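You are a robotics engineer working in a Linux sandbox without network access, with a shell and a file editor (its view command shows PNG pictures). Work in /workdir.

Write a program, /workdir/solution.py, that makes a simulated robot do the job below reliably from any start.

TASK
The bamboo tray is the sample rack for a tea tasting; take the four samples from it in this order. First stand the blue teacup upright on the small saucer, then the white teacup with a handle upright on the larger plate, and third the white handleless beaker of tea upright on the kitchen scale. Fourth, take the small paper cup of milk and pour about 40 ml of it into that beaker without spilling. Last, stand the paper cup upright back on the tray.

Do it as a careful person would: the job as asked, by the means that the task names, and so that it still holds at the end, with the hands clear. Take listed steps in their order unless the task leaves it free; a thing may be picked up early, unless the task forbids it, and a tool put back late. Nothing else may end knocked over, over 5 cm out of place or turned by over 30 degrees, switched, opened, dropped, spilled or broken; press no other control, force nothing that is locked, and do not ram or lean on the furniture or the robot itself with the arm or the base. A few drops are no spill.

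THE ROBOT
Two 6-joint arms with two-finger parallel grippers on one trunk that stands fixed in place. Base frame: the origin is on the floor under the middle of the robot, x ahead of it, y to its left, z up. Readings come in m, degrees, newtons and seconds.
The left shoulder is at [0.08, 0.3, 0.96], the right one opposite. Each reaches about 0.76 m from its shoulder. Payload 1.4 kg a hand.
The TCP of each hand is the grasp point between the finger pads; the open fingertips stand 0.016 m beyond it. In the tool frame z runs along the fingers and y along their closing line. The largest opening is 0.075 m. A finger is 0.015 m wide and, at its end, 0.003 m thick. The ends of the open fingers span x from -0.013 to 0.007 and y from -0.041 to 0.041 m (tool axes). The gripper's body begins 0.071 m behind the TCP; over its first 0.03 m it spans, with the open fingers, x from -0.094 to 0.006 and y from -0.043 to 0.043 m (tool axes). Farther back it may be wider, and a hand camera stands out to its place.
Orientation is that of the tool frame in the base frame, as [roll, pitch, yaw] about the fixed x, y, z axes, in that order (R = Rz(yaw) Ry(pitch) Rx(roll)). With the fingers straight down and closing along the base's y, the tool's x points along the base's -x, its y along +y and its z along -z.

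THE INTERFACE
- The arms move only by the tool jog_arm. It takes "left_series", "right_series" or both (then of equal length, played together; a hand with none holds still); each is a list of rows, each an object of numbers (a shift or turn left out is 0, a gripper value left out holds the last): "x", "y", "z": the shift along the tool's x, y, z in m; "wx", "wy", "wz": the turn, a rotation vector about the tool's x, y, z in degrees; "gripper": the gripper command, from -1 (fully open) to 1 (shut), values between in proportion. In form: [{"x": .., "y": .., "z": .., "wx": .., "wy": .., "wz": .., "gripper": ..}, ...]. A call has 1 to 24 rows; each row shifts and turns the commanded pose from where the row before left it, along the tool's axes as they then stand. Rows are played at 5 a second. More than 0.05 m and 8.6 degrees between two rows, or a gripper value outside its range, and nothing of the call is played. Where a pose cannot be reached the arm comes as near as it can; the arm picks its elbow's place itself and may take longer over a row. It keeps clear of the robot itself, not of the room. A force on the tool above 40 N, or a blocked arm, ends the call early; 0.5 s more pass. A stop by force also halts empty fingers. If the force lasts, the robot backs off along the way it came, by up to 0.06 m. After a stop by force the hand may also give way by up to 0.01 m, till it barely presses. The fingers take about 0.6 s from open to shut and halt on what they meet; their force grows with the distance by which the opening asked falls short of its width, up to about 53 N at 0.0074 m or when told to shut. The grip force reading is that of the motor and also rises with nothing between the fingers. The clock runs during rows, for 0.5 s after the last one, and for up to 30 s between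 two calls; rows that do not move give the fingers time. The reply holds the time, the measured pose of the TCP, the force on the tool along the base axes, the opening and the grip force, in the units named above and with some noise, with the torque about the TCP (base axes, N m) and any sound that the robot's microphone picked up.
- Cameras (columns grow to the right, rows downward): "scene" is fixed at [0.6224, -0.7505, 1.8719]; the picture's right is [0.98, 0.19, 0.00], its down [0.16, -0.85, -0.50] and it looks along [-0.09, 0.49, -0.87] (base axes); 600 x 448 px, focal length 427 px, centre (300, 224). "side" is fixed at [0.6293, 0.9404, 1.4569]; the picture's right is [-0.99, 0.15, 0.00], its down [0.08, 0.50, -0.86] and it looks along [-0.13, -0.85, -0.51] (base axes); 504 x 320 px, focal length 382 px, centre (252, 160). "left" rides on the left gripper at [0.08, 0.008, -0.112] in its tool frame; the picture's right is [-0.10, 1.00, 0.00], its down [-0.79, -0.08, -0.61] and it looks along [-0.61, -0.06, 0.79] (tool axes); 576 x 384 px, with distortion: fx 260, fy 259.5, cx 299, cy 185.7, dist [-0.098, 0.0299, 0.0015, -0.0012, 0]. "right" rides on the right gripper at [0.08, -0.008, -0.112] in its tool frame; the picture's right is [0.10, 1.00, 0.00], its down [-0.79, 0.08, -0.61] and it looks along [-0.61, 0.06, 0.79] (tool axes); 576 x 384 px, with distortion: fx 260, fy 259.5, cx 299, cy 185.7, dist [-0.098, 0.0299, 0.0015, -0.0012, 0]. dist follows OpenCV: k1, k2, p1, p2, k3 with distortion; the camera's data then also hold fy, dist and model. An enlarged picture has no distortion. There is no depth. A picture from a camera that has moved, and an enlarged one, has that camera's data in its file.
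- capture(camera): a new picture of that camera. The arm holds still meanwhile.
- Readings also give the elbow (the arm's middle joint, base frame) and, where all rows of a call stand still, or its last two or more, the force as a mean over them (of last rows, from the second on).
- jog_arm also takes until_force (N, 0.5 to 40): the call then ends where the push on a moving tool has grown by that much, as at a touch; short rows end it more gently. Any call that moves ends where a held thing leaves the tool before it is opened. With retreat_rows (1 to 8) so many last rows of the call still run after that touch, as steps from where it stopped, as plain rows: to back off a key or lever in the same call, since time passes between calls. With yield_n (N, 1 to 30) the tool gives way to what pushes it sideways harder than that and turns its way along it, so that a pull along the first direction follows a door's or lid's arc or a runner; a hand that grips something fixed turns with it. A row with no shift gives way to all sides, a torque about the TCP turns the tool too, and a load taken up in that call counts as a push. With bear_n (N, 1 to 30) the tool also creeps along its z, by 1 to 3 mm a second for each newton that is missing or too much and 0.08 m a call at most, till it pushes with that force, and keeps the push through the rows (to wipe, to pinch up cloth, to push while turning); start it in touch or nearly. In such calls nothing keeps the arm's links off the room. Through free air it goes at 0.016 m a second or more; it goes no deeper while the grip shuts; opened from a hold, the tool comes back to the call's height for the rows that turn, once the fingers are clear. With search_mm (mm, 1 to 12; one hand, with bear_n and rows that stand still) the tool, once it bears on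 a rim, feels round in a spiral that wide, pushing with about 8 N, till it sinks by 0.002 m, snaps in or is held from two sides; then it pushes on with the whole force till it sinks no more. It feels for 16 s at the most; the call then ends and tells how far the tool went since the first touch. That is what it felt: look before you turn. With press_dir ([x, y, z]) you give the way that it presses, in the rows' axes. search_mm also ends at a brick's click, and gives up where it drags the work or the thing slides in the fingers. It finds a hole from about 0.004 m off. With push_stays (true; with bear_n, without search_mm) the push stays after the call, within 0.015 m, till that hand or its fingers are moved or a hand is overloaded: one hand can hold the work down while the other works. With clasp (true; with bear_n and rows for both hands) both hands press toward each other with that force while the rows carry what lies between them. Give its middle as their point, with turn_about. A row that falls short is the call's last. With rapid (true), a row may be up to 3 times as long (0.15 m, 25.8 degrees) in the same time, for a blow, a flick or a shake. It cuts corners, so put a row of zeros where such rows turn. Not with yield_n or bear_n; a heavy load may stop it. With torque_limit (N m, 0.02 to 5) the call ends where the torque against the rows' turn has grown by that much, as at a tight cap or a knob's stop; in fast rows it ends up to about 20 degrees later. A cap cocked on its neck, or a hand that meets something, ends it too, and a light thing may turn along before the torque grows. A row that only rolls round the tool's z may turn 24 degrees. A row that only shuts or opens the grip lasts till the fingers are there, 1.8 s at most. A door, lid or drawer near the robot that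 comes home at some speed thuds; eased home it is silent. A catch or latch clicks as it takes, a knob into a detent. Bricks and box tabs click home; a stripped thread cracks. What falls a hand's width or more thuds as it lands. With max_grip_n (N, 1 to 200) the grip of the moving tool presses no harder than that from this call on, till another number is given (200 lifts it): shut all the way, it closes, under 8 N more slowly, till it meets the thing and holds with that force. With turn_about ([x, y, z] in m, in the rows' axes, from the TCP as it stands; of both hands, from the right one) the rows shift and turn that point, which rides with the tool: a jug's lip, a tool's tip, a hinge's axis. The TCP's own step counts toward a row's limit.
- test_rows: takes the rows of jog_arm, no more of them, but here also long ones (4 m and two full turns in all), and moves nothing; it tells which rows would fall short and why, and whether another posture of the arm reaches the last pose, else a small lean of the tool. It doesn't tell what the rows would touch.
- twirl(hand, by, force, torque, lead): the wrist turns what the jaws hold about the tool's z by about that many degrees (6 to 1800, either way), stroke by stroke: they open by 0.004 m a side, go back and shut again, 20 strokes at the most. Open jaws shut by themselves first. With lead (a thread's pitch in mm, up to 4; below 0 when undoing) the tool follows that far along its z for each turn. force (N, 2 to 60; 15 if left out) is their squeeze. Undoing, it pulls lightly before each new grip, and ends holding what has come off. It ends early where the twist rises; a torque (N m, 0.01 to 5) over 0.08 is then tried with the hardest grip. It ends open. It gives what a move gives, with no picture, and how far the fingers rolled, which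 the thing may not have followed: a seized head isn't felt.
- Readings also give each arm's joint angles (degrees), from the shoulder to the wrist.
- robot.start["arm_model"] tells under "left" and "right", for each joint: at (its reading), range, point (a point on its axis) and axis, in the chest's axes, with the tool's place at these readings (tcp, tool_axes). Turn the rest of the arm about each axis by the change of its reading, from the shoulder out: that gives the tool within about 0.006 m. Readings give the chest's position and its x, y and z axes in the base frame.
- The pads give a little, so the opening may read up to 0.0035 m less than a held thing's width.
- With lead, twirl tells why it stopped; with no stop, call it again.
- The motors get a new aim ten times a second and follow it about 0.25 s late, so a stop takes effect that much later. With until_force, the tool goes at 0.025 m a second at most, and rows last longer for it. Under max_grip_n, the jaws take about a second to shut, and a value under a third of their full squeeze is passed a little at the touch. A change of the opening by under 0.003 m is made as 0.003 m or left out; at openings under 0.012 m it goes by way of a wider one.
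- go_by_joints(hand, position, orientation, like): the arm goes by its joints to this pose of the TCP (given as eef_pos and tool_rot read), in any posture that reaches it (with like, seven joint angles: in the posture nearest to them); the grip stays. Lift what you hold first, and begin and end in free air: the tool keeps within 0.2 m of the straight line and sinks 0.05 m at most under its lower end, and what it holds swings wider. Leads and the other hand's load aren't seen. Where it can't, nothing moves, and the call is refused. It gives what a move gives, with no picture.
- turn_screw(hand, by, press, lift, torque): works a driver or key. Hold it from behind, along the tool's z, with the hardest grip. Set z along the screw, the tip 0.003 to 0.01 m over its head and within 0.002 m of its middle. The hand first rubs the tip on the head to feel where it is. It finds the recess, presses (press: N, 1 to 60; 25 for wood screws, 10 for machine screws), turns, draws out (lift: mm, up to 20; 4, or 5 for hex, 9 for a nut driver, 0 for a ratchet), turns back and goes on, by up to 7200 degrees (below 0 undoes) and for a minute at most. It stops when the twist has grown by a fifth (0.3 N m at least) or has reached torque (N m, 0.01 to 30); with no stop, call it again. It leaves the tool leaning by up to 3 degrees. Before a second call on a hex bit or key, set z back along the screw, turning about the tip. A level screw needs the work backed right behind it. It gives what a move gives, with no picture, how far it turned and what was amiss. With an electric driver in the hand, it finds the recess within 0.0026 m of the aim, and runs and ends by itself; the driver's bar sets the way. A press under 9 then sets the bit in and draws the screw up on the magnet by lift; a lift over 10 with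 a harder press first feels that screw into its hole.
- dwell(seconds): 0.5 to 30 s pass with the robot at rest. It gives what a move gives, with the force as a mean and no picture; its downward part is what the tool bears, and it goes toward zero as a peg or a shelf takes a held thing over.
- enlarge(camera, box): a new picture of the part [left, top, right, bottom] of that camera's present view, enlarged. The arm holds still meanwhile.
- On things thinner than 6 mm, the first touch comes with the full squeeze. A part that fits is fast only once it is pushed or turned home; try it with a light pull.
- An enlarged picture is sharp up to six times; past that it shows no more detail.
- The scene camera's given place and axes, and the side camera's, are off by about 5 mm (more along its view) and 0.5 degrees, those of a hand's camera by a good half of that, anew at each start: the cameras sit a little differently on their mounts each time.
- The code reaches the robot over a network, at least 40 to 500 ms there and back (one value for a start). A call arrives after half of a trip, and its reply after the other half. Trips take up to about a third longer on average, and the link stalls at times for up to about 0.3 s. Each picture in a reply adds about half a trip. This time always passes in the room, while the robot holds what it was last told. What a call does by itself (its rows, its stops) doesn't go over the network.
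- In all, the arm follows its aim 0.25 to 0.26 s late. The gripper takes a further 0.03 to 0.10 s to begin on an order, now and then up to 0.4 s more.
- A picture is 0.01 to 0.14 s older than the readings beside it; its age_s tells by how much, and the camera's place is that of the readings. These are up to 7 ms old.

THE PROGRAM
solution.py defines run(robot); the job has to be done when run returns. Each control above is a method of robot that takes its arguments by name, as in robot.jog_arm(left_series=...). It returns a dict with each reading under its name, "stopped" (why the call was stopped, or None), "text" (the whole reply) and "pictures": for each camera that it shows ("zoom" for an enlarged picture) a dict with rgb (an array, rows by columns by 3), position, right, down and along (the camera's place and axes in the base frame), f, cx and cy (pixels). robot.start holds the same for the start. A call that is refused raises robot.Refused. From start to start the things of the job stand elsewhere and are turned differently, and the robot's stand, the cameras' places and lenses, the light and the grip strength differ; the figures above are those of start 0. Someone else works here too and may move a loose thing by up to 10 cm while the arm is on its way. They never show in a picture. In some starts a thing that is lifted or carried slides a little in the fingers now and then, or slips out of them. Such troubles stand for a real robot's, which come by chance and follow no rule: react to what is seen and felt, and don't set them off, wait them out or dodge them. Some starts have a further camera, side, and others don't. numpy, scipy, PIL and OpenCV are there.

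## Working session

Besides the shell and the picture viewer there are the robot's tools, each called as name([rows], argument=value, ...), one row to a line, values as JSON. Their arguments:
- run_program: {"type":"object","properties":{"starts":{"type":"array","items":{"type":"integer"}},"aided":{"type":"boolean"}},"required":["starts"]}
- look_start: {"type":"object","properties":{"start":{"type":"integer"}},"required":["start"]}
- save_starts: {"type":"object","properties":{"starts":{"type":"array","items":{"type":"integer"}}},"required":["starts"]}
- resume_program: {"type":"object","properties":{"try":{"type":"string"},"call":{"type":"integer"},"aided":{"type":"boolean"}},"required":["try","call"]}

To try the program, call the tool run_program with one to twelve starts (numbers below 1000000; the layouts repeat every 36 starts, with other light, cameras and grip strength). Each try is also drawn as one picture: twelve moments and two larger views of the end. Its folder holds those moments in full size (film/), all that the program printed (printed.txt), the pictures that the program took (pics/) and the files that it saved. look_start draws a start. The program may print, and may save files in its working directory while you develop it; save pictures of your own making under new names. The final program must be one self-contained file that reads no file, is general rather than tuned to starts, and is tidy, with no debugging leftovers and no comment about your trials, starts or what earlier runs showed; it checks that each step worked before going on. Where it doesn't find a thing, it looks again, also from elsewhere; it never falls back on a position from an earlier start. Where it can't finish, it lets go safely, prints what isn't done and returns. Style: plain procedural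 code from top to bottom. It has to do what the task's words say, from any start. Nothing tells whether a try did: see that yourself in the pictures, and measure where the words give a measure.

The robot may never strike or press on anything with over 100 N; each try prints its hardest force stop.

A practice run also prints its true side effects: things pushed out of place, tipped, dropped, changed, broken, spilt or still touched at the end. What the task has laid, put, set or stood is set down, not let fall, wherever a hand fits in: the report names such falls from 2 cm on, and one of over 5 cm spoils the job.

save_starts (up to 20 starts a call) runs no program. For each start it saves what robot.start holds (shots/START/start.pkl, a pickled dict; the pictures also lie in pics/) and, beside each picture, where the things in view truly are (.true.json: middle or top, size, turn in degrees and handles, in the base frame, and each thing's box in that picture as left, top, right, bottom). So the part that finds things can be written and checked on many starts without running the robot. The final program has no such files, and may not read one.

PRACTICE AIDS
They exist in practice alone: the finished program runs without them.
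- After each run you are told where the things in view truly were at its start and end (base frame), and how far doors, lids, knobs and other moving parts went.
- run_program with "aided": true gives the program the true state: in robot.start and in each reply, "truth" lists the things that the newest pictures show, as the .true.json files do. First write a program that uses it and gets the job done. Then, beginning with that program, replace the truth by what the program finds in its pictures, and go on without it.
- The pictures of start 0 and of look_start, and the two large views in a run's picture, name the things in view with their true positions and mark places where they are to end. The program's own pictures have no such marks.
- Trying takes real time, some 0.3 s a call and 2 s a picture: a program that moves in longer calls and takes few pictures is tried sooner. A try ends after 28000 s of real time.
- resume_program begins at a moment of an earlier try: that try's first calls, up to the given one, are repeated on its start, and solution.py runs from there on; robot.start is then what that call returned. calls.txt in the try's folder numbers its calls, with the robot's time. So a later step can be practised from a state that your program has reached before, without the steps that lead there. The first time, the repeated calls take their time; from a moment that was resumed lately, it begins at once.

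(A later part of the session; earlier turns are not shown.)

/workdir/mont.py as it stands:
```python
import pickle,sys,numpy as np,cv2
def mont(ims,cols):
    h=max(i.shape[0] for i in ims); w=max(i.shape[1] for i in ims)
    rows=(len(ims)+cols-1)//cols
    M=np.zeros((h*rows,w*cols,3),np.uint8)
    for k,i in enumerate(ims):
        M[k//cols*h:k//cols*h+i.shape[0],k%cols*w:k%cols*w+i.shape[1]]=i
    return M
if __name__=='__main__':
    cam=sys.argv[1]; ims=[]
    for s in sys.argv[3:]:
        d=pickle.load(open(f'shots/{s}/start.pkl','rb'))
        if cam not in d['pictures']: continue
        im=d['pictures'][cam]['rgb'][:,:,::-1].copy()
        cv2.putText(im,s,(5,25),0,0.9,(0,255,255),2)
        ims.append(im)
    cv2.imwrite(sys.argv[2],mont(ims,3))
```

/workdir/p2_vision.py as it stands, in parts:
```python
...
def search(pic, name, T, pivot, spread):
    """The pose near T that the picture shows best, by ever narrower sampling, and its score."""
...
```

```bash
cd /workdir && cat p5_job.py && cat dbg.py && cat lib.py
```

```text
# ---------------------------------------------------------------- picking and placing

def pick(robot, arms, things, name, goal, pour):
    """Pinch a cup's rim with the arm that suits best, and lift it."""
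    if 'teacup' in name and not lies_on(things, goal, origin(things[name])):
        zoom = enlarged(robot, robot.start['pictures']['scene'], 'scene', origin(things[name]) + .03 * UP, .09)
        things[name] = turned_to_handle(prepared(zoom), things, name)
    cost, tool, arm = min(((*plan_pinch(arm, things, name, goal, pour), arm) for arm in arms), key=lambda plan: plan[0])
    if np.isinf(cost):
        raise RuntimeError(f'there is no way to take the {name} to the {goal}')
    grip(robot, arm, .04)
    travel(robot, arm, things, over_rim(tool))
    if stays(robot, arms, things, name) is False:
        raise RuntimeError(f'the {name} is no longer where it was')
    if not align(robot, arm, things, name, .012, .7 if name == 'paper cup' else 2):
        raise RuntimeError(f'the {name} is not in front of the hand')
    cost, tool = plan_pinch(arm, things, name, goal, pour)
    travel(robot, arm, things, over_rim(tool))
    move(robot, arm, shifted(tool, .025 * UP), .05, .003)
    if not align(robot, arm, things, name, .004):
        raise RuntimeError(f'the {name} is not under the fingers')
    move(robot, arm, tool, .04, .002)
    grip(robot, arm, 0, 25 if name == 'paper cup' else 200)
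    arm['home'] = things.pop(name)
    arm['load'], arm['hold'] = name, np.linalg.inv(pose(arm)) @ arm['home']
    arm['trim'] = .8 * nominal_trim(name)
    move(robot, arm, shifted(tool, (CARRY_HEIGHT - arm['home'][2, 3]) * UP), .04, .004)
    check_hold(robot, arm)
    return arm


def let_go(robot, arm, things):
    """Open the fingers on a standing cup and draw them out upwards."""
    grip(robot, arm, .036)
    cup = pose(arm) @ arm['hold']
    things[arm['load']] = frame(origin(cup), spin_about('z', heading_of(cup[:3, 0])))
    arm['load'], arm['trim'] = None, nominal_trim(None)
    move(robot, arm, shifted(pose(arm), .045 * UP), .05)


def lower(robot, arm, tool):
    """Lower the held cup towards this pose of the tool until what lies under it bears it."""
    move(robot, arm, shifted(tool, .008 * UP), .04, .003)
    arm['trim'] = nominal_trim(None)
    move(robot, arm, tool, .025)
    for _ in range(12):
        before = origin(pose(arm))
        step = np.append(.6 * (origin(tool) - before)[:2].clip(-.003, .003), -.005)
        play(robot, arm, shifted(arm['command'], step)[None])
        here, press = origin(pose(arm)), read_pose(arm)[2, 3] - arm['command'][2, 3]
        if before[2] - here[2] < .001 and press > (.008 if here[2] < tool[2, 3] + .006 else .018):
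            play(robot, arm, shifted(arm['command'], (press - .003) * UP)[None])
            return
        if here[2] < tool[2, 3] - .02:
            break
    raise RuntimeError(f"nothing bears the {arm['load']}")


def over_seat(robot, arm, things, seat, leeway):
    """Carry the held cup to just above a seat; gives the tool's pose for standing it there."""
    cost, tool = plan_put(arm, things, arm['load'], pinch_of(arm['hold']), seat, leeway)
    if np.isinf(cost):
        raise RuntimeError(f"the {arm['load']}'s place is out of reach")
    travel(robot, arm, things, shifted(tool, max(CARRY_HEIGHT - seat[2], .022) * UP), .005)
    return tool


def set_down(robot, arm, things, tool, goal=None):
    """Stand the held cup where this pose of the tool would put it, however it has slid in the fingers."""
    foot = origin(tool @ arm['hold'])
    check_hold(robot, arm)
    if goal == 'saucer':
        align(robot, arm, things, goal, .008)
    lower(robot, arm, shifted(tool, foot - origin(tool @ arm['hold'])))
    let_go(robot, arm, things)


def look_again(robot, arms, arm, things, needed):
    """Draw back with the held cup, out of the way of the cameras, and survey the counter."""
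    turn, radius = grid(np.arange(-40, 41, 8.), [.30, .34, .38, .42])
    R = spin_about('z', heading_of(origin(pose(arm)) - arm['base']) + turn)
    feet = (arm['base'] + R[:, :, 0] * radius[:, None]) * [1, 1, 0] + (CARRY_HEIGHT + .005) * UP
    tools = frame(feet, R) @ pinch_of(arm['hold'])
    cost = risk(arm, things, tools, arm['load'], loaded_hand(arm))
    cost += np.maximum(.40 - feet[:, 0], 0) * 30 + np.maximum(.2 - apart(frame(feet), things[needed[0]]), 0) * 20
    travel(robot, arm, things, tools[np.argmin(cost + (turn / 60) ** 2)])
    for name in survey(robot, arms, things, needed):
        raise RuntimeError(f'the {name} is not to be seen')


def put(robot, arms, arm, things, goal):
    """Stand the held cup on its goal, which is checked again from just above."""
    for looks in range(4):
        tool = over_seat(robot, arm, things, seat_of(things, goal), .7 * SEAT[goal][1])
        there = stays(robot, arms, things, goal)
        if there or (there is None and looks):
            return set_down(robot, arm, things, tool, goal)
        look_again(robot, arms, arm, things, [goal])
    raise RuntimeError(f"the {goal} doesn't stay in its place")


def clear_away(robot, arm, things):
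    """Leave an arm empty and parked, whatever it was doing; a cup that it still holds goes back where it stood."""
    if arm['load'] and width(arm) > .002:
        set_down(robot, arm, things, over_seat(robot, arm, things, origin(arm['home']), .005))
    elif arm['load']:
        let_go(robot, arm, things)
    for _ in range(3):
        if clearance(things, apply(pose(arm), HAND[:, :3]), HAND[:, 3]) < .008:
            move(robot, arm, glide(arm, pose(arm), over_rim(pose(arm)), [.5])[0], .05)
    park(robot, arm, things)


# ---------------------------------------------------------------- pouring

MILK = 41  # grams in 40 ml
READY_TILT = 36.


def milk_kept(tilt):
    """Millilitres that the paper cup holds at this tilt."""
    height, across = grid(np.linspace(.0045, .096, 92), np.linspace(-1, 1, 81))
    radius = np.interp(height, [0, .0965], [.026, .037])
    wet = (height - .0965) * np.cos(np.radians(tilt)) < (radius * across - .037) * np.sin(np.radians(tilt))
    return (2 * radius ** 2 * np.sqrt(1 - across ** 2) * wet).sum() * .025 * 1e3


def next_tilt(tilt, amount):
    """The tilt at which the paper cup holds so many millilitres less than at this one."""
    tilts = np.arange(90, 29, -2)
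    kept = [milk_kept(tilt) for tilt in tilts]
    return np.interp(np.interp(tilt, tilts[::-1], kept[::-1]) - amount, kept, tilts)


def poured(milk):
    return milk['weights'][-1] - milk['weights'][0] if milk['weights'] else 0


def enough(milk):
    return poured(milk) >= MILK - 2


def glance(robot, arm, scale, camera):
    """What the display reads through this camera, or None."""
    display = apply(scale, DISPLAY).mean(0)
    if camera != arm['side']:
        return read_display(enlarged(robot, robot.start['pictures'][camera], camera, display, .09), scale)
    return read_display(as_true(arm, enlarged(robot, hand_picture(robot, arm), camera, display, .07)), scale)


def weigh(robot, arm, scale, milk, cameras):
    """Note the scale's reading once it is steady, from the first of these cameras that shows a likely one."""
    for camera in sorted(cameras, key=lambda camera: camera != milk['camera']):
        last = milk['weights'][-1] if milk['weights'] else None
        for _ in range(6):
            grams = glance(robot, arm, scale, camera)
            if grams is None or (last is not None and not -10 < grams - last < 60):
                break
            if grams == last:
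                milk['weights'].append(grams)
                milk['camera'] = camera
                return True
            last = grams
            robot.dwell(seconds=1)
    return False


def weigh_from_anywhere(robot, arms, arm, things, milk):
    """Read the scale; if the fixed cameras don't show its display, bring the hand's camera to it."""
    if weigh(robot, arm, things['scale'], milk, fixed_cameras(robot)):
        return
    for _ in range(2):
        for lookout in plan_lookouts(arm, things):
            travel(robot, arm, things, lookout, .006)
            if weigh(robot, arm, things['scale'], milk, fixed_cameras(robot) + [arm['side']]):
                return
        look_again(robot, arms, arm, things, ['beaker', 'scale'])
    raise RuntimeError("the scale's display can't be read")


def beside_beaker(robot, arms, arm, things):
    """Carry the paper cup to the beaker, which is checked again from there; gives the heading for pouring."""
    for looks in range(4):
        cost, heading = plan_pour(arm, things, pinch_of(arm['hold']))
        if np.isinf(cost) or not stands_on(things, 'beaker', 'scale'):
            break
        travel(robot, arm, things, pouring(things['beaker'], pinch_of(arm['hold']), heading, 0.), .004)
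        there = stays(robot, arms, things, 'beaker')
        if there or (there is None and looks):
            return heading
        look_again(robot, arms, arm, things, ['beaker', 'scale'])
    raise RuntimeError('the beaker is not ready for the milk')


def tip(robot, arm, beaker, heading, tilt, within=None):
    """Tip the paper cup about its lip, from the tilt that it has to this one."""
    start = tilt_of(pose(arm) @ arm['hold'])
    tilts = np.linspace(start, tilt, int(abs(tilt - start) / 18) + 2)
    for tilt in tilts[1:]:
        move(robot, arm, pouring(beaker, pinch_of(arm['hold']), heading, tilt), .04, within if tilt == tilts[-1] else None)


def pour_milk(robot, arms, arm, things, milk):
    """Tip the paper cup by steps, each too small to pour all that is missing, until the scale shows enough."""
    tilt = max(milk['tilt'] - 8, READY_TILT)
    for _ in range(20):
        weigh_from_anywhere(robot, arms, arm, things, milk)
        if enough(milk) or tilt >= 90:
            return
        heading = beside_beaker(robot, arms, arm, things)
        try:
            tip(robot, arm, things['beaker'], heading, READY_TILT, .003)
            check_hold(robot, arm)
            align(robot, arm, things, 'beaker', .006)
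            tip(robot, arm, things['beaker'], heading, READY_TILT, .003)
            while not enough(milk) and tilt < 90:
                tilt = milk['tilt'] = next_tilt(tilt, .6 * (MILK - poured(milk)))
                tip(robot, arm, things['beaker'], heading, tilt)
                robot.dwell(seconds=1.5)
                if not weigh(robot, arm, things['scale'], milk, fixed_cameras(robot)):
                    break
        finally:
            if width(arm) > .002:
                tip(robot, arm, things['beaker'], heading, 0.)


# ---------------------------------------------------------------- the job

JOB = (('blue teacup', 'saucer'), ('white teacup', 'plate'), ('beaker', 'scale'), ('paper cup', 'tray'))


def stands_on(things, name, goal):
    return (name in things and goal in things
            and apart(things[name], frame(seat_of(things, goal))) < SEAT[goal][1] + .006)


def run(robot):
    arms = [new_arm(robot, side) for side in ('left', 'right')]
    things, milk, undone = {}, {'weights': [], 'tilt': 0, 'camera': None}, JOB
    for turn in range(13):
        try:
            for arm in arms:
                if turn:
                    clear_away(robot, arm, things)
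                else:
                    wake(robot, arm)
            lost = survey(robot, arms, things, CUPS + tuple(goal for _, goal in undone))
            undone = [(name, goal) for name, goal in JOB
                      if not stands_on(things, name, goal) or (name == 'paper cup' and not enough(milk))]
            if not undone or turn > 10:
                break
            name, goal = undone[0]
            if name in lost or goal in lost:
                raise RuntimeError('not to be seen: ' + ', '.join(lost))
            pour = name == 'paper cup' and not enough(milk)
            arm = pick(robot, arms, things, name, goal, pour)
            if pour:
                pour_milk(robot, arms, arm, things, milk)
            put(robot, arms, arm, things, goal)
        except (RuntimeError, robot.Refused) as trouble:
            print(f'Interrupted: {trouble}.')
    print(f'The scale gained {poured(milk)} g of milk.')
    for name, goal in undone:
        if not stands_on(things, name, goal):
            print(f'Not done: the {name} is not in its place on the {goal}.')
    if not enough(milk):
        print('Not done: the beaker has less than 40 ml of milk.')

# ================= debugging =================
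import time as _time, pickle as _pickle
np.set_printoptions(suppress=True, linewidth=200)
DBG={'n':0,'truth':{},'robot':None,'tag':''}
def _truth(reply):
    cups=[]
    for t in reply.get('truth',[]):
        if 'foot_top_z' not in t: continue
        c=np.array(t['centre'][:2]+[t['foot_top_z'][0]]); k=t['name']
        if k=='teacup':
            a=np.radians(t['yaw']); c[:2]-=.013*np.array([np.cos(a),np.sin(a)]); cups.append((c,t['tilt'],t['yaw'])); continue
        k={'side plate':'plate','china beaker':'beaker','kitchen scale':'scale','small paper cup':'paper cup','bamboo tray':'tray'}.get(k,k)
        old=DBG['truth'].get(k)
        DBG['truth'][k]=(c,t['tilt'],t['yaw'],np.array(t['centre']))
        if old is not None and k!=DBG.get('held') and np.linalg.norm(old[0]-c)>.008: _log('  TRUTH MOVED',k,_mm(c-old[0]))
    if len(cups)==2:
        for k,c in zip(('blue teacup','white teacup'),cups):
            old=DBG['truth'].get(k); DBG['truth'][k]=c
            if old is not None and k!=DBG.get('held') and np.linalg.norm(old[0]-c[0])>.008: _log('  TRUTH MOVED',k,_mm(c[0]-old[0]))
class _Robot:
    def __init__(s,r): s.r=r; s.start=r.start; s.Refused=r.Refused; s.n=0; s.t=0; _truth(r.start)
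    def __getattr__(s,k):
        f=getattr(s.r,k)
        def g(**kw):
            s.n+=1; r=f(**kw); s.t=r.get('t',s.t); _truth(r)
            if r.get('stopped') or r.get('heard'): print('  !!',s.n,k,r.get('stopped'),r.get('heard'))
            return r
        return g
def _log(*a): print(f"[{DBG['robot'].n} {DBG['robot'].t:.0f}s]",*a)
def overlay(pic,items,tag=''):
    im=cv2.resize(pic['rgb'][:,:,::-1],None,fx=1.5,fy=1.5,interpolation=cv2.INTER_CUBIC)
    if 'clear' in pic:
        m=cv2.resize(pic['clear'].astype(np.uint8),im.shape[1::-1],interpolation=cv2.INTER_NEAREST)
        im[cv2.morphologyEx(m,cv2.MORPH_GRADIENT,np.ones((2,2),np.uint8))>0]=(0,200,0)
    for name,T in items:
        px,_=drawn(pic,T,*outline(name,eye_of(pic,T)))
        if 'teacup' in name: px=np.vstack([px,project(pic,apply(T,HANDLE))])
        for u in (px+.5)*1.5-.5:
            if abs(u).max()<5000: cv2.circle(im,tuple((u*16).astype(int)),18,(0,0,255),-1,cv2.LINE_AA,4)
    if 'dist' in pic: im=im[::-1,::-1].copy()
    DBG['n']+=1
    cv2.putText(im,f"{DBG['n']} {tag}",(5,25),0,.8,(0,255,255),2)
    cv2.imwrite(f"ov{DBG['n']:03d}.jpg",im)
def _mm(v): return (np.asarray(v)*1000).round().astype(int)
def _wrap(name,after=None,before=None):
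    f=globals()[name]
    def g(*a,**k):
        if before: before(*a,**k)
        r=f(*a,**k)
        if after: after(r,*a,**k)
        return r
    globals()[name]=g
def _refine(r,pic,name,*a): DBG['fit']=r
_wrap('refine',_refine)
def _sight(r,pic,name,T,*a):
    F,q,seen=DBG['fit']; overlay(pic,[(name,F)],f'{name} q{q:.2f} s{seen:.2f}')
    _log(f'  sight ov{DBG["n"]}',name,'d',_mm(origin(F)-origin(T)),'tilt',np.degrees(np.cross(UP,F[:3,2]))[:2].round(1),f'q{q:.2f} s{seen:.2f}','' if r is not None else 'REJECTED')
_wrap('sight',_sight)
_wrap('align',lambda r,robot,arm,*a:_log('  shift',_mm(arm['shift']),'lean',np.degrees(turn_of(arm['lean'])).round(1)))
_wrap('calibrate_mount',lambda r,robot,arm:_log('mount',_mm(arm['mount'])))
def _rec(r,pic,things,names):
    overlay(pic,list(things.items()),'survey')
    _log(f'survey ov{DBG["n"]} lost',r,*[f"{k[:5]}{_mm(origin(T)-DBG['truth'][k][0])[:2]}" if k in DBG['truth'] else f"{k[:5]}{_mm(origin(T))[:2]}" for k,T in things.items()])
_wrap('recognise',_rec)
def _hand(r,pic,things,name): overlay(pic,[(name,r)],'handle'); _log(f'handle ov{DBG["n"]}',round(heading_of(r[:3,0])),DBG['truth'].get(name,[0,0,0])[2])
_wrap('turned_to_handle',_hand)
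_wrap('stays',lambda r,robot,arms,things,name:_log('  stays',name,r,'q%.2f s%.2f'%DBG['fit'][1:]))
def _state(arm):
    lag=origin(read_pose(arm))-origin(arm['command']); z=pose(arm)[:3,2]
    s=f"{arm['side'][0]} room {joint_room(arm,arm['command'])*1000:.0f} p{_mm(origin(pose(arm)))} pitch {np.degrees(np.arcsin(-z[2])):.0f} lag{_mm(lag)} r{np.degrees(turn_of(axes(read_pose(arm))@axes(arm['command']).T)).round(1)} w{width(arm)*1000:.1f}"
    if arm['load']:
        c=pose(arm)@arm['hold']; s+=f" cup{_mm(origin(c))} tilt {tilt_of(c):.1f}"
        if arm['load'] in DBG['truth']: t=DBG['truth'][arm['load']]; s+=f" true{_mm(t[0])} {t[1]}"
    return s
_wrap('check_hold',lambda r,robot,arm:_log(' hold',_state(arm)))
_wrap('lower',lambda r,robot,arm,tool:_log(' lowered miss',_mm(origin(pose(arm))-origin(tool)),_state(arm)))
_wrap('grip',lambda r,robot,arm,o,*a:_log(' shut',_state(arm)) if o==0 else 0)
_wrap('pick',before=lambda robot,arms,things,name,*a:_log('PICK',name))
_wrap('grip',lambda r,robot,arm,o,*a:DBG.update(held=DBG.get('target')) if o==0 else 0)
_wrap('pick',before=lambda robot,arms,things,name,*a:DBG.update(target=name,held=None))
_wrap('glance',lambda r,robot,arm,scale,camera:_log('  glance',camera,r))
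def _tip(r,robot,arm,beaker,heading,tilt,*a):
    c=pose(arm)@arm['hold']; a=c[:3,2]; d=unit(a*(a@UP)-UP) if tilt>5 else 0*a; lip=origin(c)+.0965*a+.039*d; s=''
    if 'paper cup' in DBG['truth']: s=f"true lip{_mm(lip+DBG['truth']['paper cup'][3]-origin(c)-.048*a-DBG['truth']['beaker'][0]-.0775*UP)} {DBG['truth']['paper cup'][1]}"
    _log(f' tip {tilt:.1f} is {tilt_of(c):.1f} w{width(arm)*1000:.1f} room {joint_room(arm,arm["command"])*1000:.0f} lip{_mm(lip-origin(beaker)-.0775*UP)}',s)
_wrap('tip',_tip)
_wrap('plan_lookouts',lambda r,*a:_log('LOOKOUTS',len(r)))
_wrap('put',before=lambda robot,arms,arm,things,goal:_log('PUT',goal))
_wrap('look_again',before=lambda *a:_log('LOOK AGAIN'))
_run=run
def run(robot):
    DBG['robot']=_Robot(robot); t0=_time.time()
    try: _run(DBG['robot'])
    finally:
        T=DBG['truth']; _log('END real',round(_time.time()-t0),*[f"{a[:5]}{_mm(T[a][0]-T[b][0])} t{T[a][1]}" for a,b in JOB if a in T and b in T])
import sys,time,json,glob,os
os.environ['OPENBLAS_NUM_THREADS']='1'
for _f in ('p1_base.py','p2_vision.py','p2b_display.py','p3_plan.py','p4_arm.py','p5_job.py'): exec(open('/workdir/'+_f).read())
from tr import truth,load,ALL
from mont import mont
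np.set_printoptions(suppress=True,linewidth=200,precision=3)
NM={'blue':'blue teacup','white':'white teacup','paper':'paper cup'}
def world(s):
    T=truth(s); return {NM.get(k,k):frame(v[0],spin_about('z',v[1])) for k,v in T.items() if k!='kettle'}
def loadpic(f):
    j=json.load(open(f[:-4]+'.json')); j={k:(np.array(v) if isinstance(v,list) else v) for k,v in j.items()}; j['rgb']=cv2.imread(f)[:,:,::-1].copy(); return j
def mk(n): return {'side':n,'base':np.array([.06,.3 if n=='left' else -.3,.96]),'shift':np.array([.002,0,-.01]),'lean':spin([0,.06,0]),'trim':nominal_trim(None),'load':None,'hold':None}
def desc(arm,T):
    z=T[:3,2]; return f"p{np.degrees(np.arcsin(-z[2])):.0f} h{heading_of(z)-heading_of(origin(T)-arm['base']):+.0f}"
```

```bash
cd /workdir && cat p2b_display.py && cat s1.py && cat ov.py && cat ed.py && ls runs runs/011* | head -60
```

```text
# ---------------------------------------------------------------- the scale's display

# The display's digits, at one character to the millimetre.
FONT = (
    '  .+###+       +##.     .+###+.    .+###+.       .###   +#######+    +###+.  .#########.  .+###+.    .+###+   ',
    '  #######    .####.    .#######.  +#######.      ####   +#######+   +######. .#########. .#######.  .######+  ',
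    ' +##. .##.  +##+##.    ###. .###  ###. .##+     +####   +##        .##+ .##+  ......+##  ###   ###  ###. .##+ ',
    ' ##+   +##  ++..##.    +#+   +## .++.   ##+    .##+##   +#+        +##   ...       .##.  ##+   +## .##+   +## ',
    ' ##+   +##  .  .##.          +##        ##+    +#..##   +#+ ...    ##+             +#+   ###   +## .##.   +## ',
    '.##+   .##.    .##.         .##+     ..+##.   .#+ .##   ###+###+  .##.+##+.       .##.   .##+.+##. .##+   +##.',
    '.##+   .##.    .##.        .###     .###+     ##. .##   ########+ .########+      ##+     .#####.   ###. .###.',
    '.##+   .##.    .##.       +###.      ####+.  +#+  .##   +++.  +##..###. .###     +##.    .##+++##.  .########.',
    ' ##+   .##.    .##.      +##+.         .##+ .#+   .##         .##..##+   .##.    ##+     ##+   +##.  .###+.##.',
    ' ##+   +##     .##.     +##+            +##.+##########       .##+ ##+   .##.   .##.    .##+   .##.       +## ',
    ' +##   +##     .##.    .##+      +##.   +##.+##########.++.   .##. +##   .##.   +##.    .##+   .##. ...   +## ',
    ' .##+..##+     .##.    ###...... .###...###       .##.  ###...###  .##+ .###    ###      ###   +##. +##. +##+ ',
    '  +######   +########+.#########. +#######+       .##.  .#######.   +######.    ##+      .###+###+  .######+  ',
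    '   +###+    +++#++#+#+.++++++++#.  .+###+.        .##.   .+###+.     .###+.     +++       .+###+.    .+###+   ',
)


def read_display(pic, scale):
    """The three digits on the display in an enlarged picture, as a number; None unless all of them are clear."""
    ink = np.pad([[' .+#'.index(mark) for mark in row] for row in FONT], ((2, 2), (0, 0))).astype(np.float32)
    glyphs = np.hsplit(cv2.resize(-ink, None, fx=2, fy=2), 10)
    green, fits = cv2.GaussianBlur(pic['rgb'][..., 1].astype(np.float32), (0, 0), 1), []
    for turn in (-7, -3.5, 0, 3.5, 7):
        T = scale @ frame(DISPLAY.mean(0), spin_about('z', turn))
        middle, right, down = project(pic, apply(T, np.array([[0, 0, 0], [.0005, 0, 0], [0, -.0005, 0]])))
        A = np.column_stack([right - middle, down - middle])
        flat = cv2.warpAffine(green, np.column_stack([A, middle - A @ [220, 180]]), (440, 360),
                              flags=cv2.WARP_INVERSE_MAP | cv2.INTER_LINEAR)
        scores = np.array([cv2.dilate(cv2.matchTemplate(flat, glyph, cv2.TM_CCOEFF_NORMED), np.ones((3, 5)))
                           for glyph in glyphs])
        places = np.array([scores[..., :-44], scores[..., 22:-22], scores[..., 44:]]).reshape(3, 10, -1)
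        fits.append(places[..., places.max(1).sum(0).argmax()])
    fit = max(fits, key=lambda fit: fit.max(1).sum())
    second, best = np.sort(fit, axis=1)[:, -2:].T
    return int(fit.argmax(1) @ [100, 10, 1]) if best.min() > .8 and (best - second).min() > .03 else None
from lib import *
def handpic(f,shift,lean,mount=np.zeros(3),w=.04):
    pic=loadpic(f); side='left' if 'left' in f else 'right'; sg=1 if side=='left' else -1
    C=np.column_stack([pic['right'],pic['down'],pic['along']]); M=np.array([[-.1*sg,1,0],[-.79,-.08*sg,-.61],[-.61,-.06*sg,.79]]).T
    R=Rotation.from_matrix(C@M.T).as_matrix(); p=pic['position']-R@[.08,.008*sg,-.112]
    arm=mk(side); arm.update(shift=np.array(shift),lean=spin_about('y',lean),mount=mount,reading={side+'_eef_pos':p,side+'_tool_rot':Rotation.from_matrix(R).as_euler('xyz',degrees=True),side+'_width':w})
    return masked(prepared(as_true(arm,pic)),finger_bodies(arm)),arm
if __name__=='__main__':
  for s,n,err in((2,98,[0,-.012]),(2,107,[0,-.012]),(1,98,[.012,-.004]),(4,117,[-.006,0])):
    f=sorted(glob.glob(f'runs/011_start{s}/pics/*_left.png'),key=lambda f:abs(int(os.path.basename(f)[:3])-n-1))[0]
    pic,arm=handpic(f,[.002,0,-.01],3.); T=shifted(world(s)['beaker'],np.append(err,0)); pv=shifted(T,.03*UP)
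    x,y,z=grid(*[np.arange(-.04,.041,.003)]*3); poses=shifted(T,np.column_stack([x,y,z]))
    print(s,f)
    for blur in(4,2):
        sc=match(pic,'beaker',poses,colour_map(pic,'beaker'),edge_map(pic,blur))
        for k in range(3):
            i=sc.argmax(); F,m=search(pic,'beaker',poses[i],shifted(poses[i],.03*UP),np.array([.004]*3+[.035,.035,0])); F,q,seen=refine(pic,'beaker',F,pv,np.array([.005]*3+[.017,.017,0]))
            print(' ',blur,(origin(poses[i])-origin(T))*1000,round(sc[i],2),round(m,2),((origin(F)-origin(T))*1000).round(),round(q,2),round(seen,2)); sc[np.linalg.norm(origin(poses)-origin(poses[i]),axis=1)<.015]=0
import sys,glob,cv2
from mont import mont
d=sys.argv[1]; k=float(sys.argv[2]); cols=int(sys.argv[3]); f=sorted(glob.glob(d+'/ov*.jpg'))
if len(sys.argv)>4: f=[f'{d}/ov{int(i):03d}.jpg' for i in sys.argv[4:]]
cv2.imwrite('v/a.png',mont([cv2.resize(cv2.imread(x),None,fx=k,fy=k,interpolation=cv2.INTER_AREA) for x in f],cols))
class F:
    def __init__(s,f): s.f='/workdir/'+f; s.s=open(s.f).read()
    def r(s,a,b,n=1):
        assert s.s.count(a)>=1,('missing',a); assert n!=1 or s.s.count(a)==1,('many',a); s.s=s.s.replace(a,b); return s
    def cut(s,a,b,new):
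        i=s.s.index(a); j=s.s.index(b,i) if b else len(s.s); s.s=s.s[:i]+new+s.s[j:]; return s
    def w(s): open(s.f,'w').write(s.s)
runs:
002_start0
003_start0
004_start0
005_start0
006_start0
008_start0
009_start0
010_start0
010_start3
011_start0
011_start1
011_start12
011_start13
011_start2
011_start4
011_start5
011_start8
012_start13

runs/011_start0:
calls.txt
film
film.png
ov001.jpg
ov002.jpg
ov003.jpg
ov004.jpg
ov005.jpg
ov006.jpg
ov007.jpg
ov008.jpg
ov009.jpg
ov010.jpg
ov011.jpg
ov012.jpg
ov013.jpg
ov014.jpg
ov015.jpg
ov016.jpg
ov017.jpg
ov018.jpg
ov019.jpg
ov020.jpg
ov021.jpg
ov022.jpg
ov023.jpg
ov024.jpg
ov025.jpg
ov026.jpg
pics
printed.txt
solution.py

runs/011_start1:
calls.txt
film
film.png
ov001.jpg
ov002.jpg
```

```bash
cd /workdir && grep -h "sight.*beaker" runs/011_start{0,1,2,4,5,8,12,13}/printed.txt | head -70; ls runs/011_start2/pics | head -30; cat runs/011_start2/calls.txt | sed -n 90,102p | cut -c1-200
```

```text
[97 138s]   sight ov15 beaker d [  4 -20  -2] tilt [-0.4 -0.4] q0.89 s0.89 
[102 144s]   sight ov16 beaker d [0 0 1] tilt [0.7 0.8] q0.79 s0.84 
[109 153s]   sight ov17 beaker d [-2  3 -1] tilt [ 2.6 -0.7] q0.79 s0.80 
[116 162s]   sight ov18 beaker d [0 1 0] tilt [0.6 1. ] q0.85 s0.80 
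[164 226s]   sight ov24 beaker d [ 7  1 -4] tilt [ 0.3 -0.6] q0.81 s0.44 REJECTED
[98 142s]   sight ov15 beaker d [-15  12   1] tilt [1.5 1.9] q0.46 s0.84 REJECTED
[108 160s]   sight ov17 beaker d [-17  12   0] tilt [0.9 3.4] q0.39 s0.84 REJECTED
[118 177s]   sight ov19 beaker d [-16  12 -13] tilt [0.7 2.6] q0.72 s0.78 
[126 185s]   sight ov20 beaker d [ 1  3 -1] tilt [0.9 0.1] q0.80 s0.84 
[134 195s]   sight ov21 beaker d [ 0  4 -3] tilt [3.1 0.9] q0.72 s0.80 
[139 202s]   sight ov22 beaker d [0 1 0] tilt [ 0.4 -0.5] q0.64 s0.80 
[188 266s]   sight ov28 beaker d [11 -2 -1] tilt [-0.1  0.2] q0.91 s0.44 REJECTED
[98 142s]   sight ov15 beaker d [-2 12  3] tilt [1.4 2.2] q0.39 s0.88 REJECTED
[107 160s]   sight ov17 beaker d [-3 14  3] tilt [-2.  3.] q0.47 s0.88 REJECTED
[116 177s]   sight ov19 beaker d [-3 12  6] tilt [-1.5  1.2] q0.41 s0.88 REJECTED
[125 194s]   sight ov21 beaker d [5 7 3] tilt [1.6 0.1] q0.38 s0.89 REJECTED
[134 211s]   sight ov23 beaker d [-1 12  5] tilt [2.  0.9] q0.34 s0.88 REJECTED
[143 229s]   sight ov25 beaker d [-1 12  4] tilt [1.7 2. ] q0.36 s0.88 REJECTED
[152 246s]   sight ov27 beaker d [-3 12  6] tilt [-1.2  1. ] q0.44 s0.88 REJECTED
[161 262s]   sight ov29 beaker d [ 1 11  5] tilt [ 2.2 -0.2] q0.31 s0.88 REJECTED
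[170 279s]   sight ov31 beaker d [1 8 3] tilt [0.1 2.6] q0.42 s0.88 REJECTED
[117 168s]   sight ov19 beaker d [ 2  3 -4] tilt [-0.1  4.5] q0.52 s0.88 REJECTED
[126 186s]   sight ov21 beaker d [ 3  4 -6] tilt [0.1 3.5] q0.53 s0.88 REJECTED
[135 204s]   sight ov23 beaker d [  3   4 -25] tilt [1.8 3.8] q0.92 s0.81 
[140 210s]   sight ov24 beaker d [ 1 -1  1] tilt [0.7 0.8] q0.84 s0.84 
[149 220s]   sight ov25 beaker d [-1  6  0] tilt [3.3 0. ] q0.89 s0.76 
[156 229s]   sight ov26 beaker d [ 0 -1 -1] tilt [0.8 0.7] q0.69 s0.80 
[203 292s]   sight ov32 beaker d [ 7 -4 -7] tilt [0.3 0.3] q0.79 s0.47 REJECTED
[108 143s]   sight ov17 beaker d [-14  -5 -11] tilt [0.8 2.4] q0.92 s0.85 
[115 150s]   sight ov18 beaker d [ 0 -1  0] tilt [-0.2  0. ] q0.84 s0.84 
[126 161s]   sight ov19 beaker d [ 1  4 -1] tilt [ 3.2 -0.6] q0.74 s0.73 
[131 169s]   sight ov20 beaker d [ 1 -2  0] tilt [-0.3  0.7] q0.83 s0.74 
[178 228s]   sight ov28 beaker d [ 3 -1 -2] tilt [-0.   0.2] q0.82 s0.47 REJECTED
[236 294s]   sight ov30 beaker d [ 4 -1 -3] tilt [-0.   0.2] q0.76 s0.47 REJECTED
[101 133s]   sight ov15 beaker d [  6  -2 -12] tilt [3.8 1.2] q0.86 s0.90 
[107 139s]   sight ov16 beaker d [ 0 -2  0] tilt [-0.1  0. ] q0.81 s0.85 
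[119 150s]   sight ov17 beaker d [0 3 0] tilt [ 3.  -0.2] q0.78 s0.74 
[127 161s]   sight ov18 beaker d [-1  1  0] tilt [0.3 0.4] q0.72 s0.74 
[167 210s]   sight ov24 beaker d [ 1 -2 -5] tilt [0.4 0.1] q0.94 s0.45 REJECTED
[193 242s]   sight ov26 beaker d [ 1 -1 -6] tilt [0.5 0.1] q0.94 s0.45 REJECTED
[219 274s]   sight ov28 beaker d [ 2  0 -7] tilt [ 0.8 -0.2] q0.94 s0.49 REJECTED
[246 309s]   sight ov30 beaker d [ 0 -2 -6] tilt [0.3 0.5] q0.94 s0.49 REJECTED
[278 349s]   sight ov32 beaker d [-1 -2 -6] tilt [-0.1  0.1] q0.86 s0.51 REJECTED
[307 387s]   sight ov34 beaker d [-1 -1 -6] tilt [0.3 0.4] q0.95 s0.51 REJECTED
[336 425s]   sight ov36 beaker d [-1  0 -9] tilt [0.5 0. ] q0.89 s0.51 REJECTED
[95 144s]   sight ov15 beaker d [ 12   6 -12] tilt [2.7 0.3] q0.85 s0.90 
[100 150s]   sight ov16 beaker d [1 0 0] tilt [0.3 0.2] q0.79 s0.85 
[110 162s]   sight ov17 beaker d [-1  3  0] tilt [3.4 0.6] q0.76 s0.74 
[116 173s]   sight ov18 beaker d [0 1 0] tilt [ 0.8 -0.2] q0.66 s0.73 
[164 236s]   sight ov24 beaker d [ 1  3 -2] tilt [-0.1  0.2] q0.94 s0.44 REJECTED
[117 158s]   sight ov20 beaker d [  1   3 -18] tilt [1.4 2.3] q0.85 s0.82 
[122 162s]   sight ov21 beaker d [1 1 2] tilt [0.5 0.4] q0.73 s0.85 
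[133 173s]   sight ov22 beaker d [-1  4 -3] tilt [ 2.2 -0.3] q0.75 s0.82 
[139 181s]   sight ov23 beaker d [1 0 1] tilt [0.6 0.9] q0.75 s0.82 
[182 235s]   sight ov29 beaker d [ 5 -3  0] tilt [-0.2  0.1] q0.76 s0.47 REJECTED
000_left.json
000_left.png
000_right.json
000_right.png
000_scene.json
000_scene.png
000_side.json
000_side.png
005_left.json
005_left.png
014_right.json
014_right.png
019_scene.json
019_scene.png
020_zoom.json
020_zoom.png
026_scene.json
026_scene.png
027_right.json
027_right.png
032_right.json
032_right.png
041_right.json
041_right.png
047_scene.json
047_scene.png
048_right.json
048_right.png
049_right.json
049_right.png
90 128.8 s jog_arm
91 131.6 s jog_arm
92 132.6 s jog_arm
93 132.8 s capture
94 135.6 s jog_arm
95 138.4 s jog_arm
96 142.5 s jog_arm
97 142.7 s capture
98 143.1 s capture
99 146.2 s jog_arm
100 148.9 s jog_arm
101 149.9 s jog_arm
102 150.0 s capture
```

```bash
cd /workdir && python3 - <<'E'
import cv2
from mont import mont
fs=['runs/011_start2/ov015.jpg','runs/011_start1/ov015.jpg','runs/011_start4/ov019.jpg','runs/011_start4/ov024.jpg']
cv2.imwrite('v/a.png',mont([cv2.imread(f) for f in fs],2))
E
```

```text
(no output)
```

View /workdir/v/a.png

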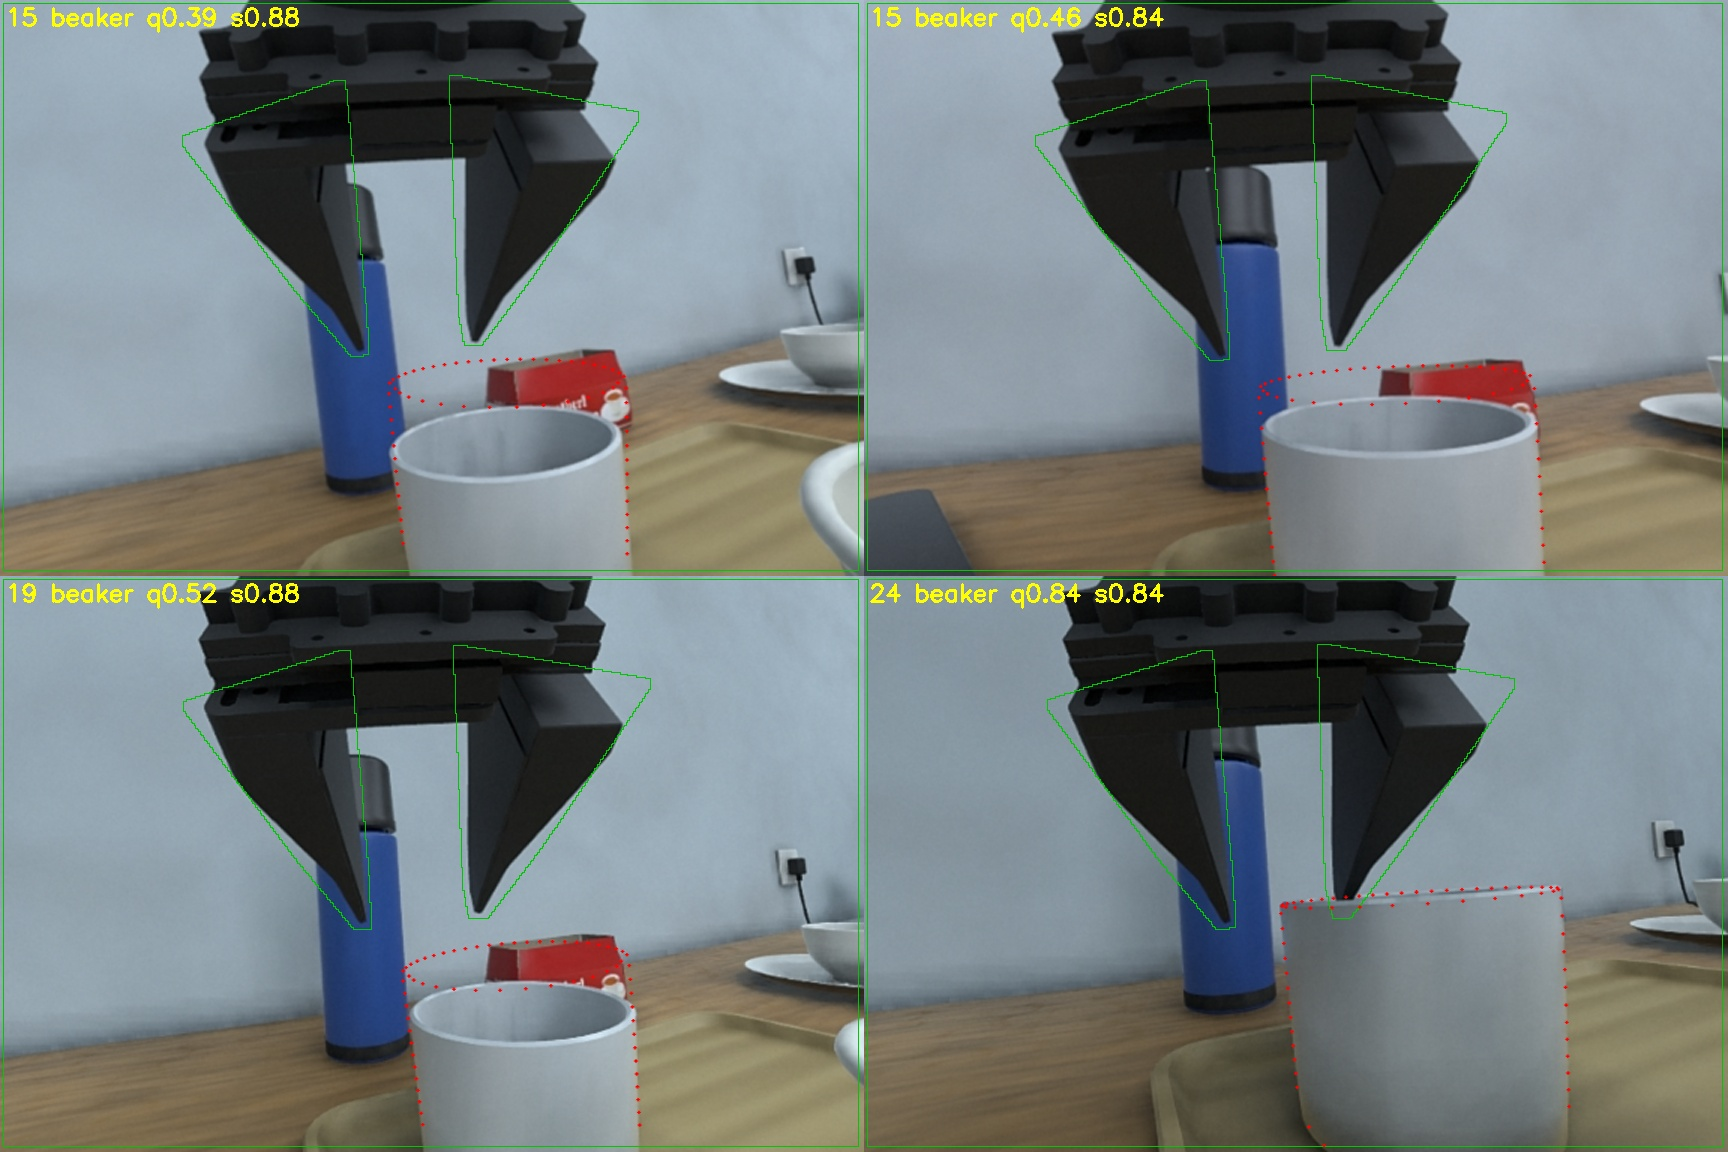

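```bash
cd /workdir && python3 - <<'E'
import re,glob
for s in (0,1,4,5,8,12,13):
    out=[]
    for l in open(f'runs/011_start{s}/printed.txt'):
        if 'PICK' in l: out.append('|'+l.split('PICK')[1].strip()[:3])
        m=re.search(r'hold .*pitch (\d+) lag\[(.*?)\] r\[(.*?)\] w(\S+) cup\[(.*?)\] tilt (\S+) true\[(.*?)\] (\S+)',l)
        if m and float(m[6])<20:
            c=[int(v) for v in m[5].split()]; t=[int(v) for v in m[7].split()]
            out.append(f"z{c[2]}/{t[2]} t{float(m[6]):.0f}/{float(m[8]):.0f}")
        m=re.search(r'lowered miss \[(.*?)\]',l)
        if m: out.append('L'+m[1].split()[2])
    print(s,*out)
E
sed -n 1,40p runs/012_start13/printed.txt | cut -c1-170; grep -n "slip\|leaves\|left the" -i runs/011_start13/printed.txt | head
```

```text
0 |blu z944/935 t5/6 z943/940 t1/3 L0 |whi z937/928 t5/6 z942/938 t0/2 L0 |bea z942/938 t3/3 z951/950 t1/1 L-2 |pap z937/930 t7/7 z940/940 t0/1 L-1
1 |blu z941/930 t6/8 z943/941 t2/3 L0 |whi z939/928 t9/9 z946/945 t1/2 L-1 |bea |bea |bea z938/936 t3/2 z954/950 t1/3 L2 |pap z939/933 t8/7 z947/945 t2/2 L2
4 |blu |blu z944/933 t8/8 z946/941 t3/5 L1 |whi z934/928 t4/4 z945/940 t2/4 L0 |bea |bea |bea z946/942 t3/2 z954/951 t1/2 L0 |pap z944/939 t7/6 z942/942 t2/1 L-1
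5 |blu z940/929 t8/8 z937/937 t1/1 L-1 |whi z941/931 t8/9 z945/938 t4/5 L1 |bea z941/937 t3/3 z945/943 t1/1 L1 |pap z943/938 t7/7 z941/941 t1/0 L-1 |whi
8 |blu z949/942 t7/6 z941/936 t0/6 L0 |whi z938/928 t8/8 z940/934 t3/7 L-1 |bea z940/936 t3/2 z946/944 t0/1 L2 |pap z948/945 t6/5 z939/936 t2/3 L-1
12 |blu z944/932 t6/8 z946/944 t2/3 L1 |whi z939/930 t8/7 z946/941 t3/5 L-2 |bea z942/939 t3/2 z948/947 t1/2 L0 |pap z940/934 t7/7 z946/946 t1/1 L-1
13 |blu z945/939 t6/5 z945/943 t1/2 L2 |whi z940/931 t8/7 |whi z938/927 t9/9 z944/943 t1/1 L-1 |bea z942/939 t2/2 z948/948 t1/0 L-2 |pap z942/937 t6/6 z947/944 t2/3 L1
92.6 [ 0.639 -0.076  1.002] 0.0064 59.8 [-0.6, -0.3, -3.8] [0.648, -0.12, 0.978] [0.939, 1.016] 7 -88.0 None None
93.6 [ 0.64  -0.078  1.005] 0.0064 59.8 [-10.5, -2.7, -7.8] [0.648, -0.119, 0.98] [0.941, 1.019] 8 -88.0 None None
94.5 [ 0.643 -0.086  1.005] 0.0064 59.7 [-6.7, -0.8, -5.2] [0.651, -0.127, 0.98] [0.941, 1.019] 8 -88.0 None None
95.5 [ 0.646 -0.093  1.008] 0.0064 59.9 [2.8, 1.3, -1.5] [0.654, -0.134, 0.983] [0.944, 1.022] 8 -88.0 None None
96.5 [ 0.649 -0.1    1.01 ] 0.0064 60.3 [-1.4, 0.4, -2.7] [0.657, -0.142, 0.985] [0.946, 1.024] 8 -88.0 None None
97.4 [ 0.652 -0.106  1.012] 0.011 0.7 [-5.1, -1.9, -2.2] [0.659, -0.134, 0.967] [0.911, 1.024] 30 -87.0 None None
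98.5 [ 0.655 -0.106  1.02 ] 0.0 44.3 [-0.4, 0.0, -0.5] [0.681, -0.126, 0.945] [0.871, 1.019] 58 -114.0 stopped in row 1 (right hand): the held thing left the tool; the co
t: 98.5
left_eef_pos: [0.2915, 0.435, 1.1095]
left_tool_rot: [-179.8, 57.8, -149.9]
left_contact_force: [-1.0, -0.2, 0.4]
left_torque: [-0.01, -0.01, 0.02]
left_width: 0.04
left_gripper_force: 0.1
left_joint angles: [-30.6, -37.6, 0.0, 116.6, 43.2, 89.4, -0.3]
left_elbow: [-0.0612, 0.2281, 1.1689]
right_eef_pos: [0.6551, -0.1061, 1.0198]
right_tool_rot: [174.0, 56.9, -166.5]
right_contact_force: [-0.4, 0.0, -0.5]
right_torque: [-0.01, 0.05, -0.02]
right_width: 0.0
right_gripper_force: 44.3
right_joint angles: [17.1, 42.4, 0.0, 54.0, 26.5, 87.1, 2.0]
right_elbow: [0.2491, -0.242, 1.1549]
right joints allow a turn about the tool's z of: [110.0, -120.0]
chest position: [-0.0001, 0.0001, 0.9602]
chest axes: [[1.0, 0.0, 0.0], [0.0, 1.0, 0.0], [0.0, 0.0, 1.0]]
stopped in row 1 (right hand): the held thing left the tool; the commanded pose is now the measured one
100.2 [ 0.655 -0.106  1.02 ] 0.0 44.5 [-0.6, 0.1, -0.2] [0.681, -0.126, 0.945] [0.871, 1.019] 58 -114.0 None None
33:  !! 71 jog_arm stopped in row 10 (right hand): the held thing left the tool; the commanded pose is now the measured one None
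34:Interrupted: the right arm stopped short: stopped in row 10 (right hand): the held thing left the tool; the commanded pose is now the measured one.
```

```bash
cd /workdir && grep -H "sight.*teacup" runs/011_start{0,1,2,4,5,8,12,13}/printed.txt | sed 's/runs.011_start//; s/.printed.txt:\[[0-9]* [0-9]*s\]  *sight//; s/ teacup d.* q/ q/' | awk '{printf "%s/%s%s:%s ", $1,substr($2,3),substr($3,1,1),substr($4,3)} END{print ""}'; python3 - <<'E'
import cv2
from mont import mont
fs=['runs/011_start4/ov003.jpg','runs/011_start4/ov004.jpg','runs/011_start1/ov005.jpg','runs/011_start1/ov006.jpg','runs/011_start1/ov011.jpg','runs/011_start1/ov012.jpg']
cv2.imwrite('v/a.png',mont([cv2.imread(f)[180:,150:750] for f in fs],3))
E
```

```text
0/3b:.72 0/4b:.72 0/5b:.87 0/6b:.87 0/10w:.88 0/11w:.88 0/12w:.78 0/13w:.54 1/3b:.79 1/4b:.74 1/5b:.70 1/6b:.91 1/10w:.93 1/11w:.88 1/12w:.87 1/13w:.80 2/3b:.79 2/4b:.71 2/5b:.89 2/6b:.93 2/10w:.92 2/11w:.81 2/12w:.83 2/13w:.70 4/3b:.74 4/4b:.53 4/7b:.77 4/8b:.72 4/9b:.89 4/10b:.91 4/14w:.91 4/15w:.74 4/16w:.81 4/17w:.71 5/3b:.79 5/4b:.76 5/5b:.81 5/6b:.84 5/10w:.91 5/11w:.89 5/12w:.67 5/13w:.80 8/3b:.80 8/4b:.72 8/5b:.93 8/6b:.91 8/10w:.90 8/11w:.80 8/12w:.80 8/13w:.70 12/3b:.74 12/4b:.70 12/5b:.77 12/6b:.91 12/10w:.94 12/11w:.83 12/12w:.93 12/13w:.73 13/3b:.64 13/4b:.60 13/5b:.91 13/6b:.93 13/10w:.88 13/11w:.84 13/12w:.97 13/15w:.88 13/16w:.82 13/17w:.90 13/18w:.84 
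```

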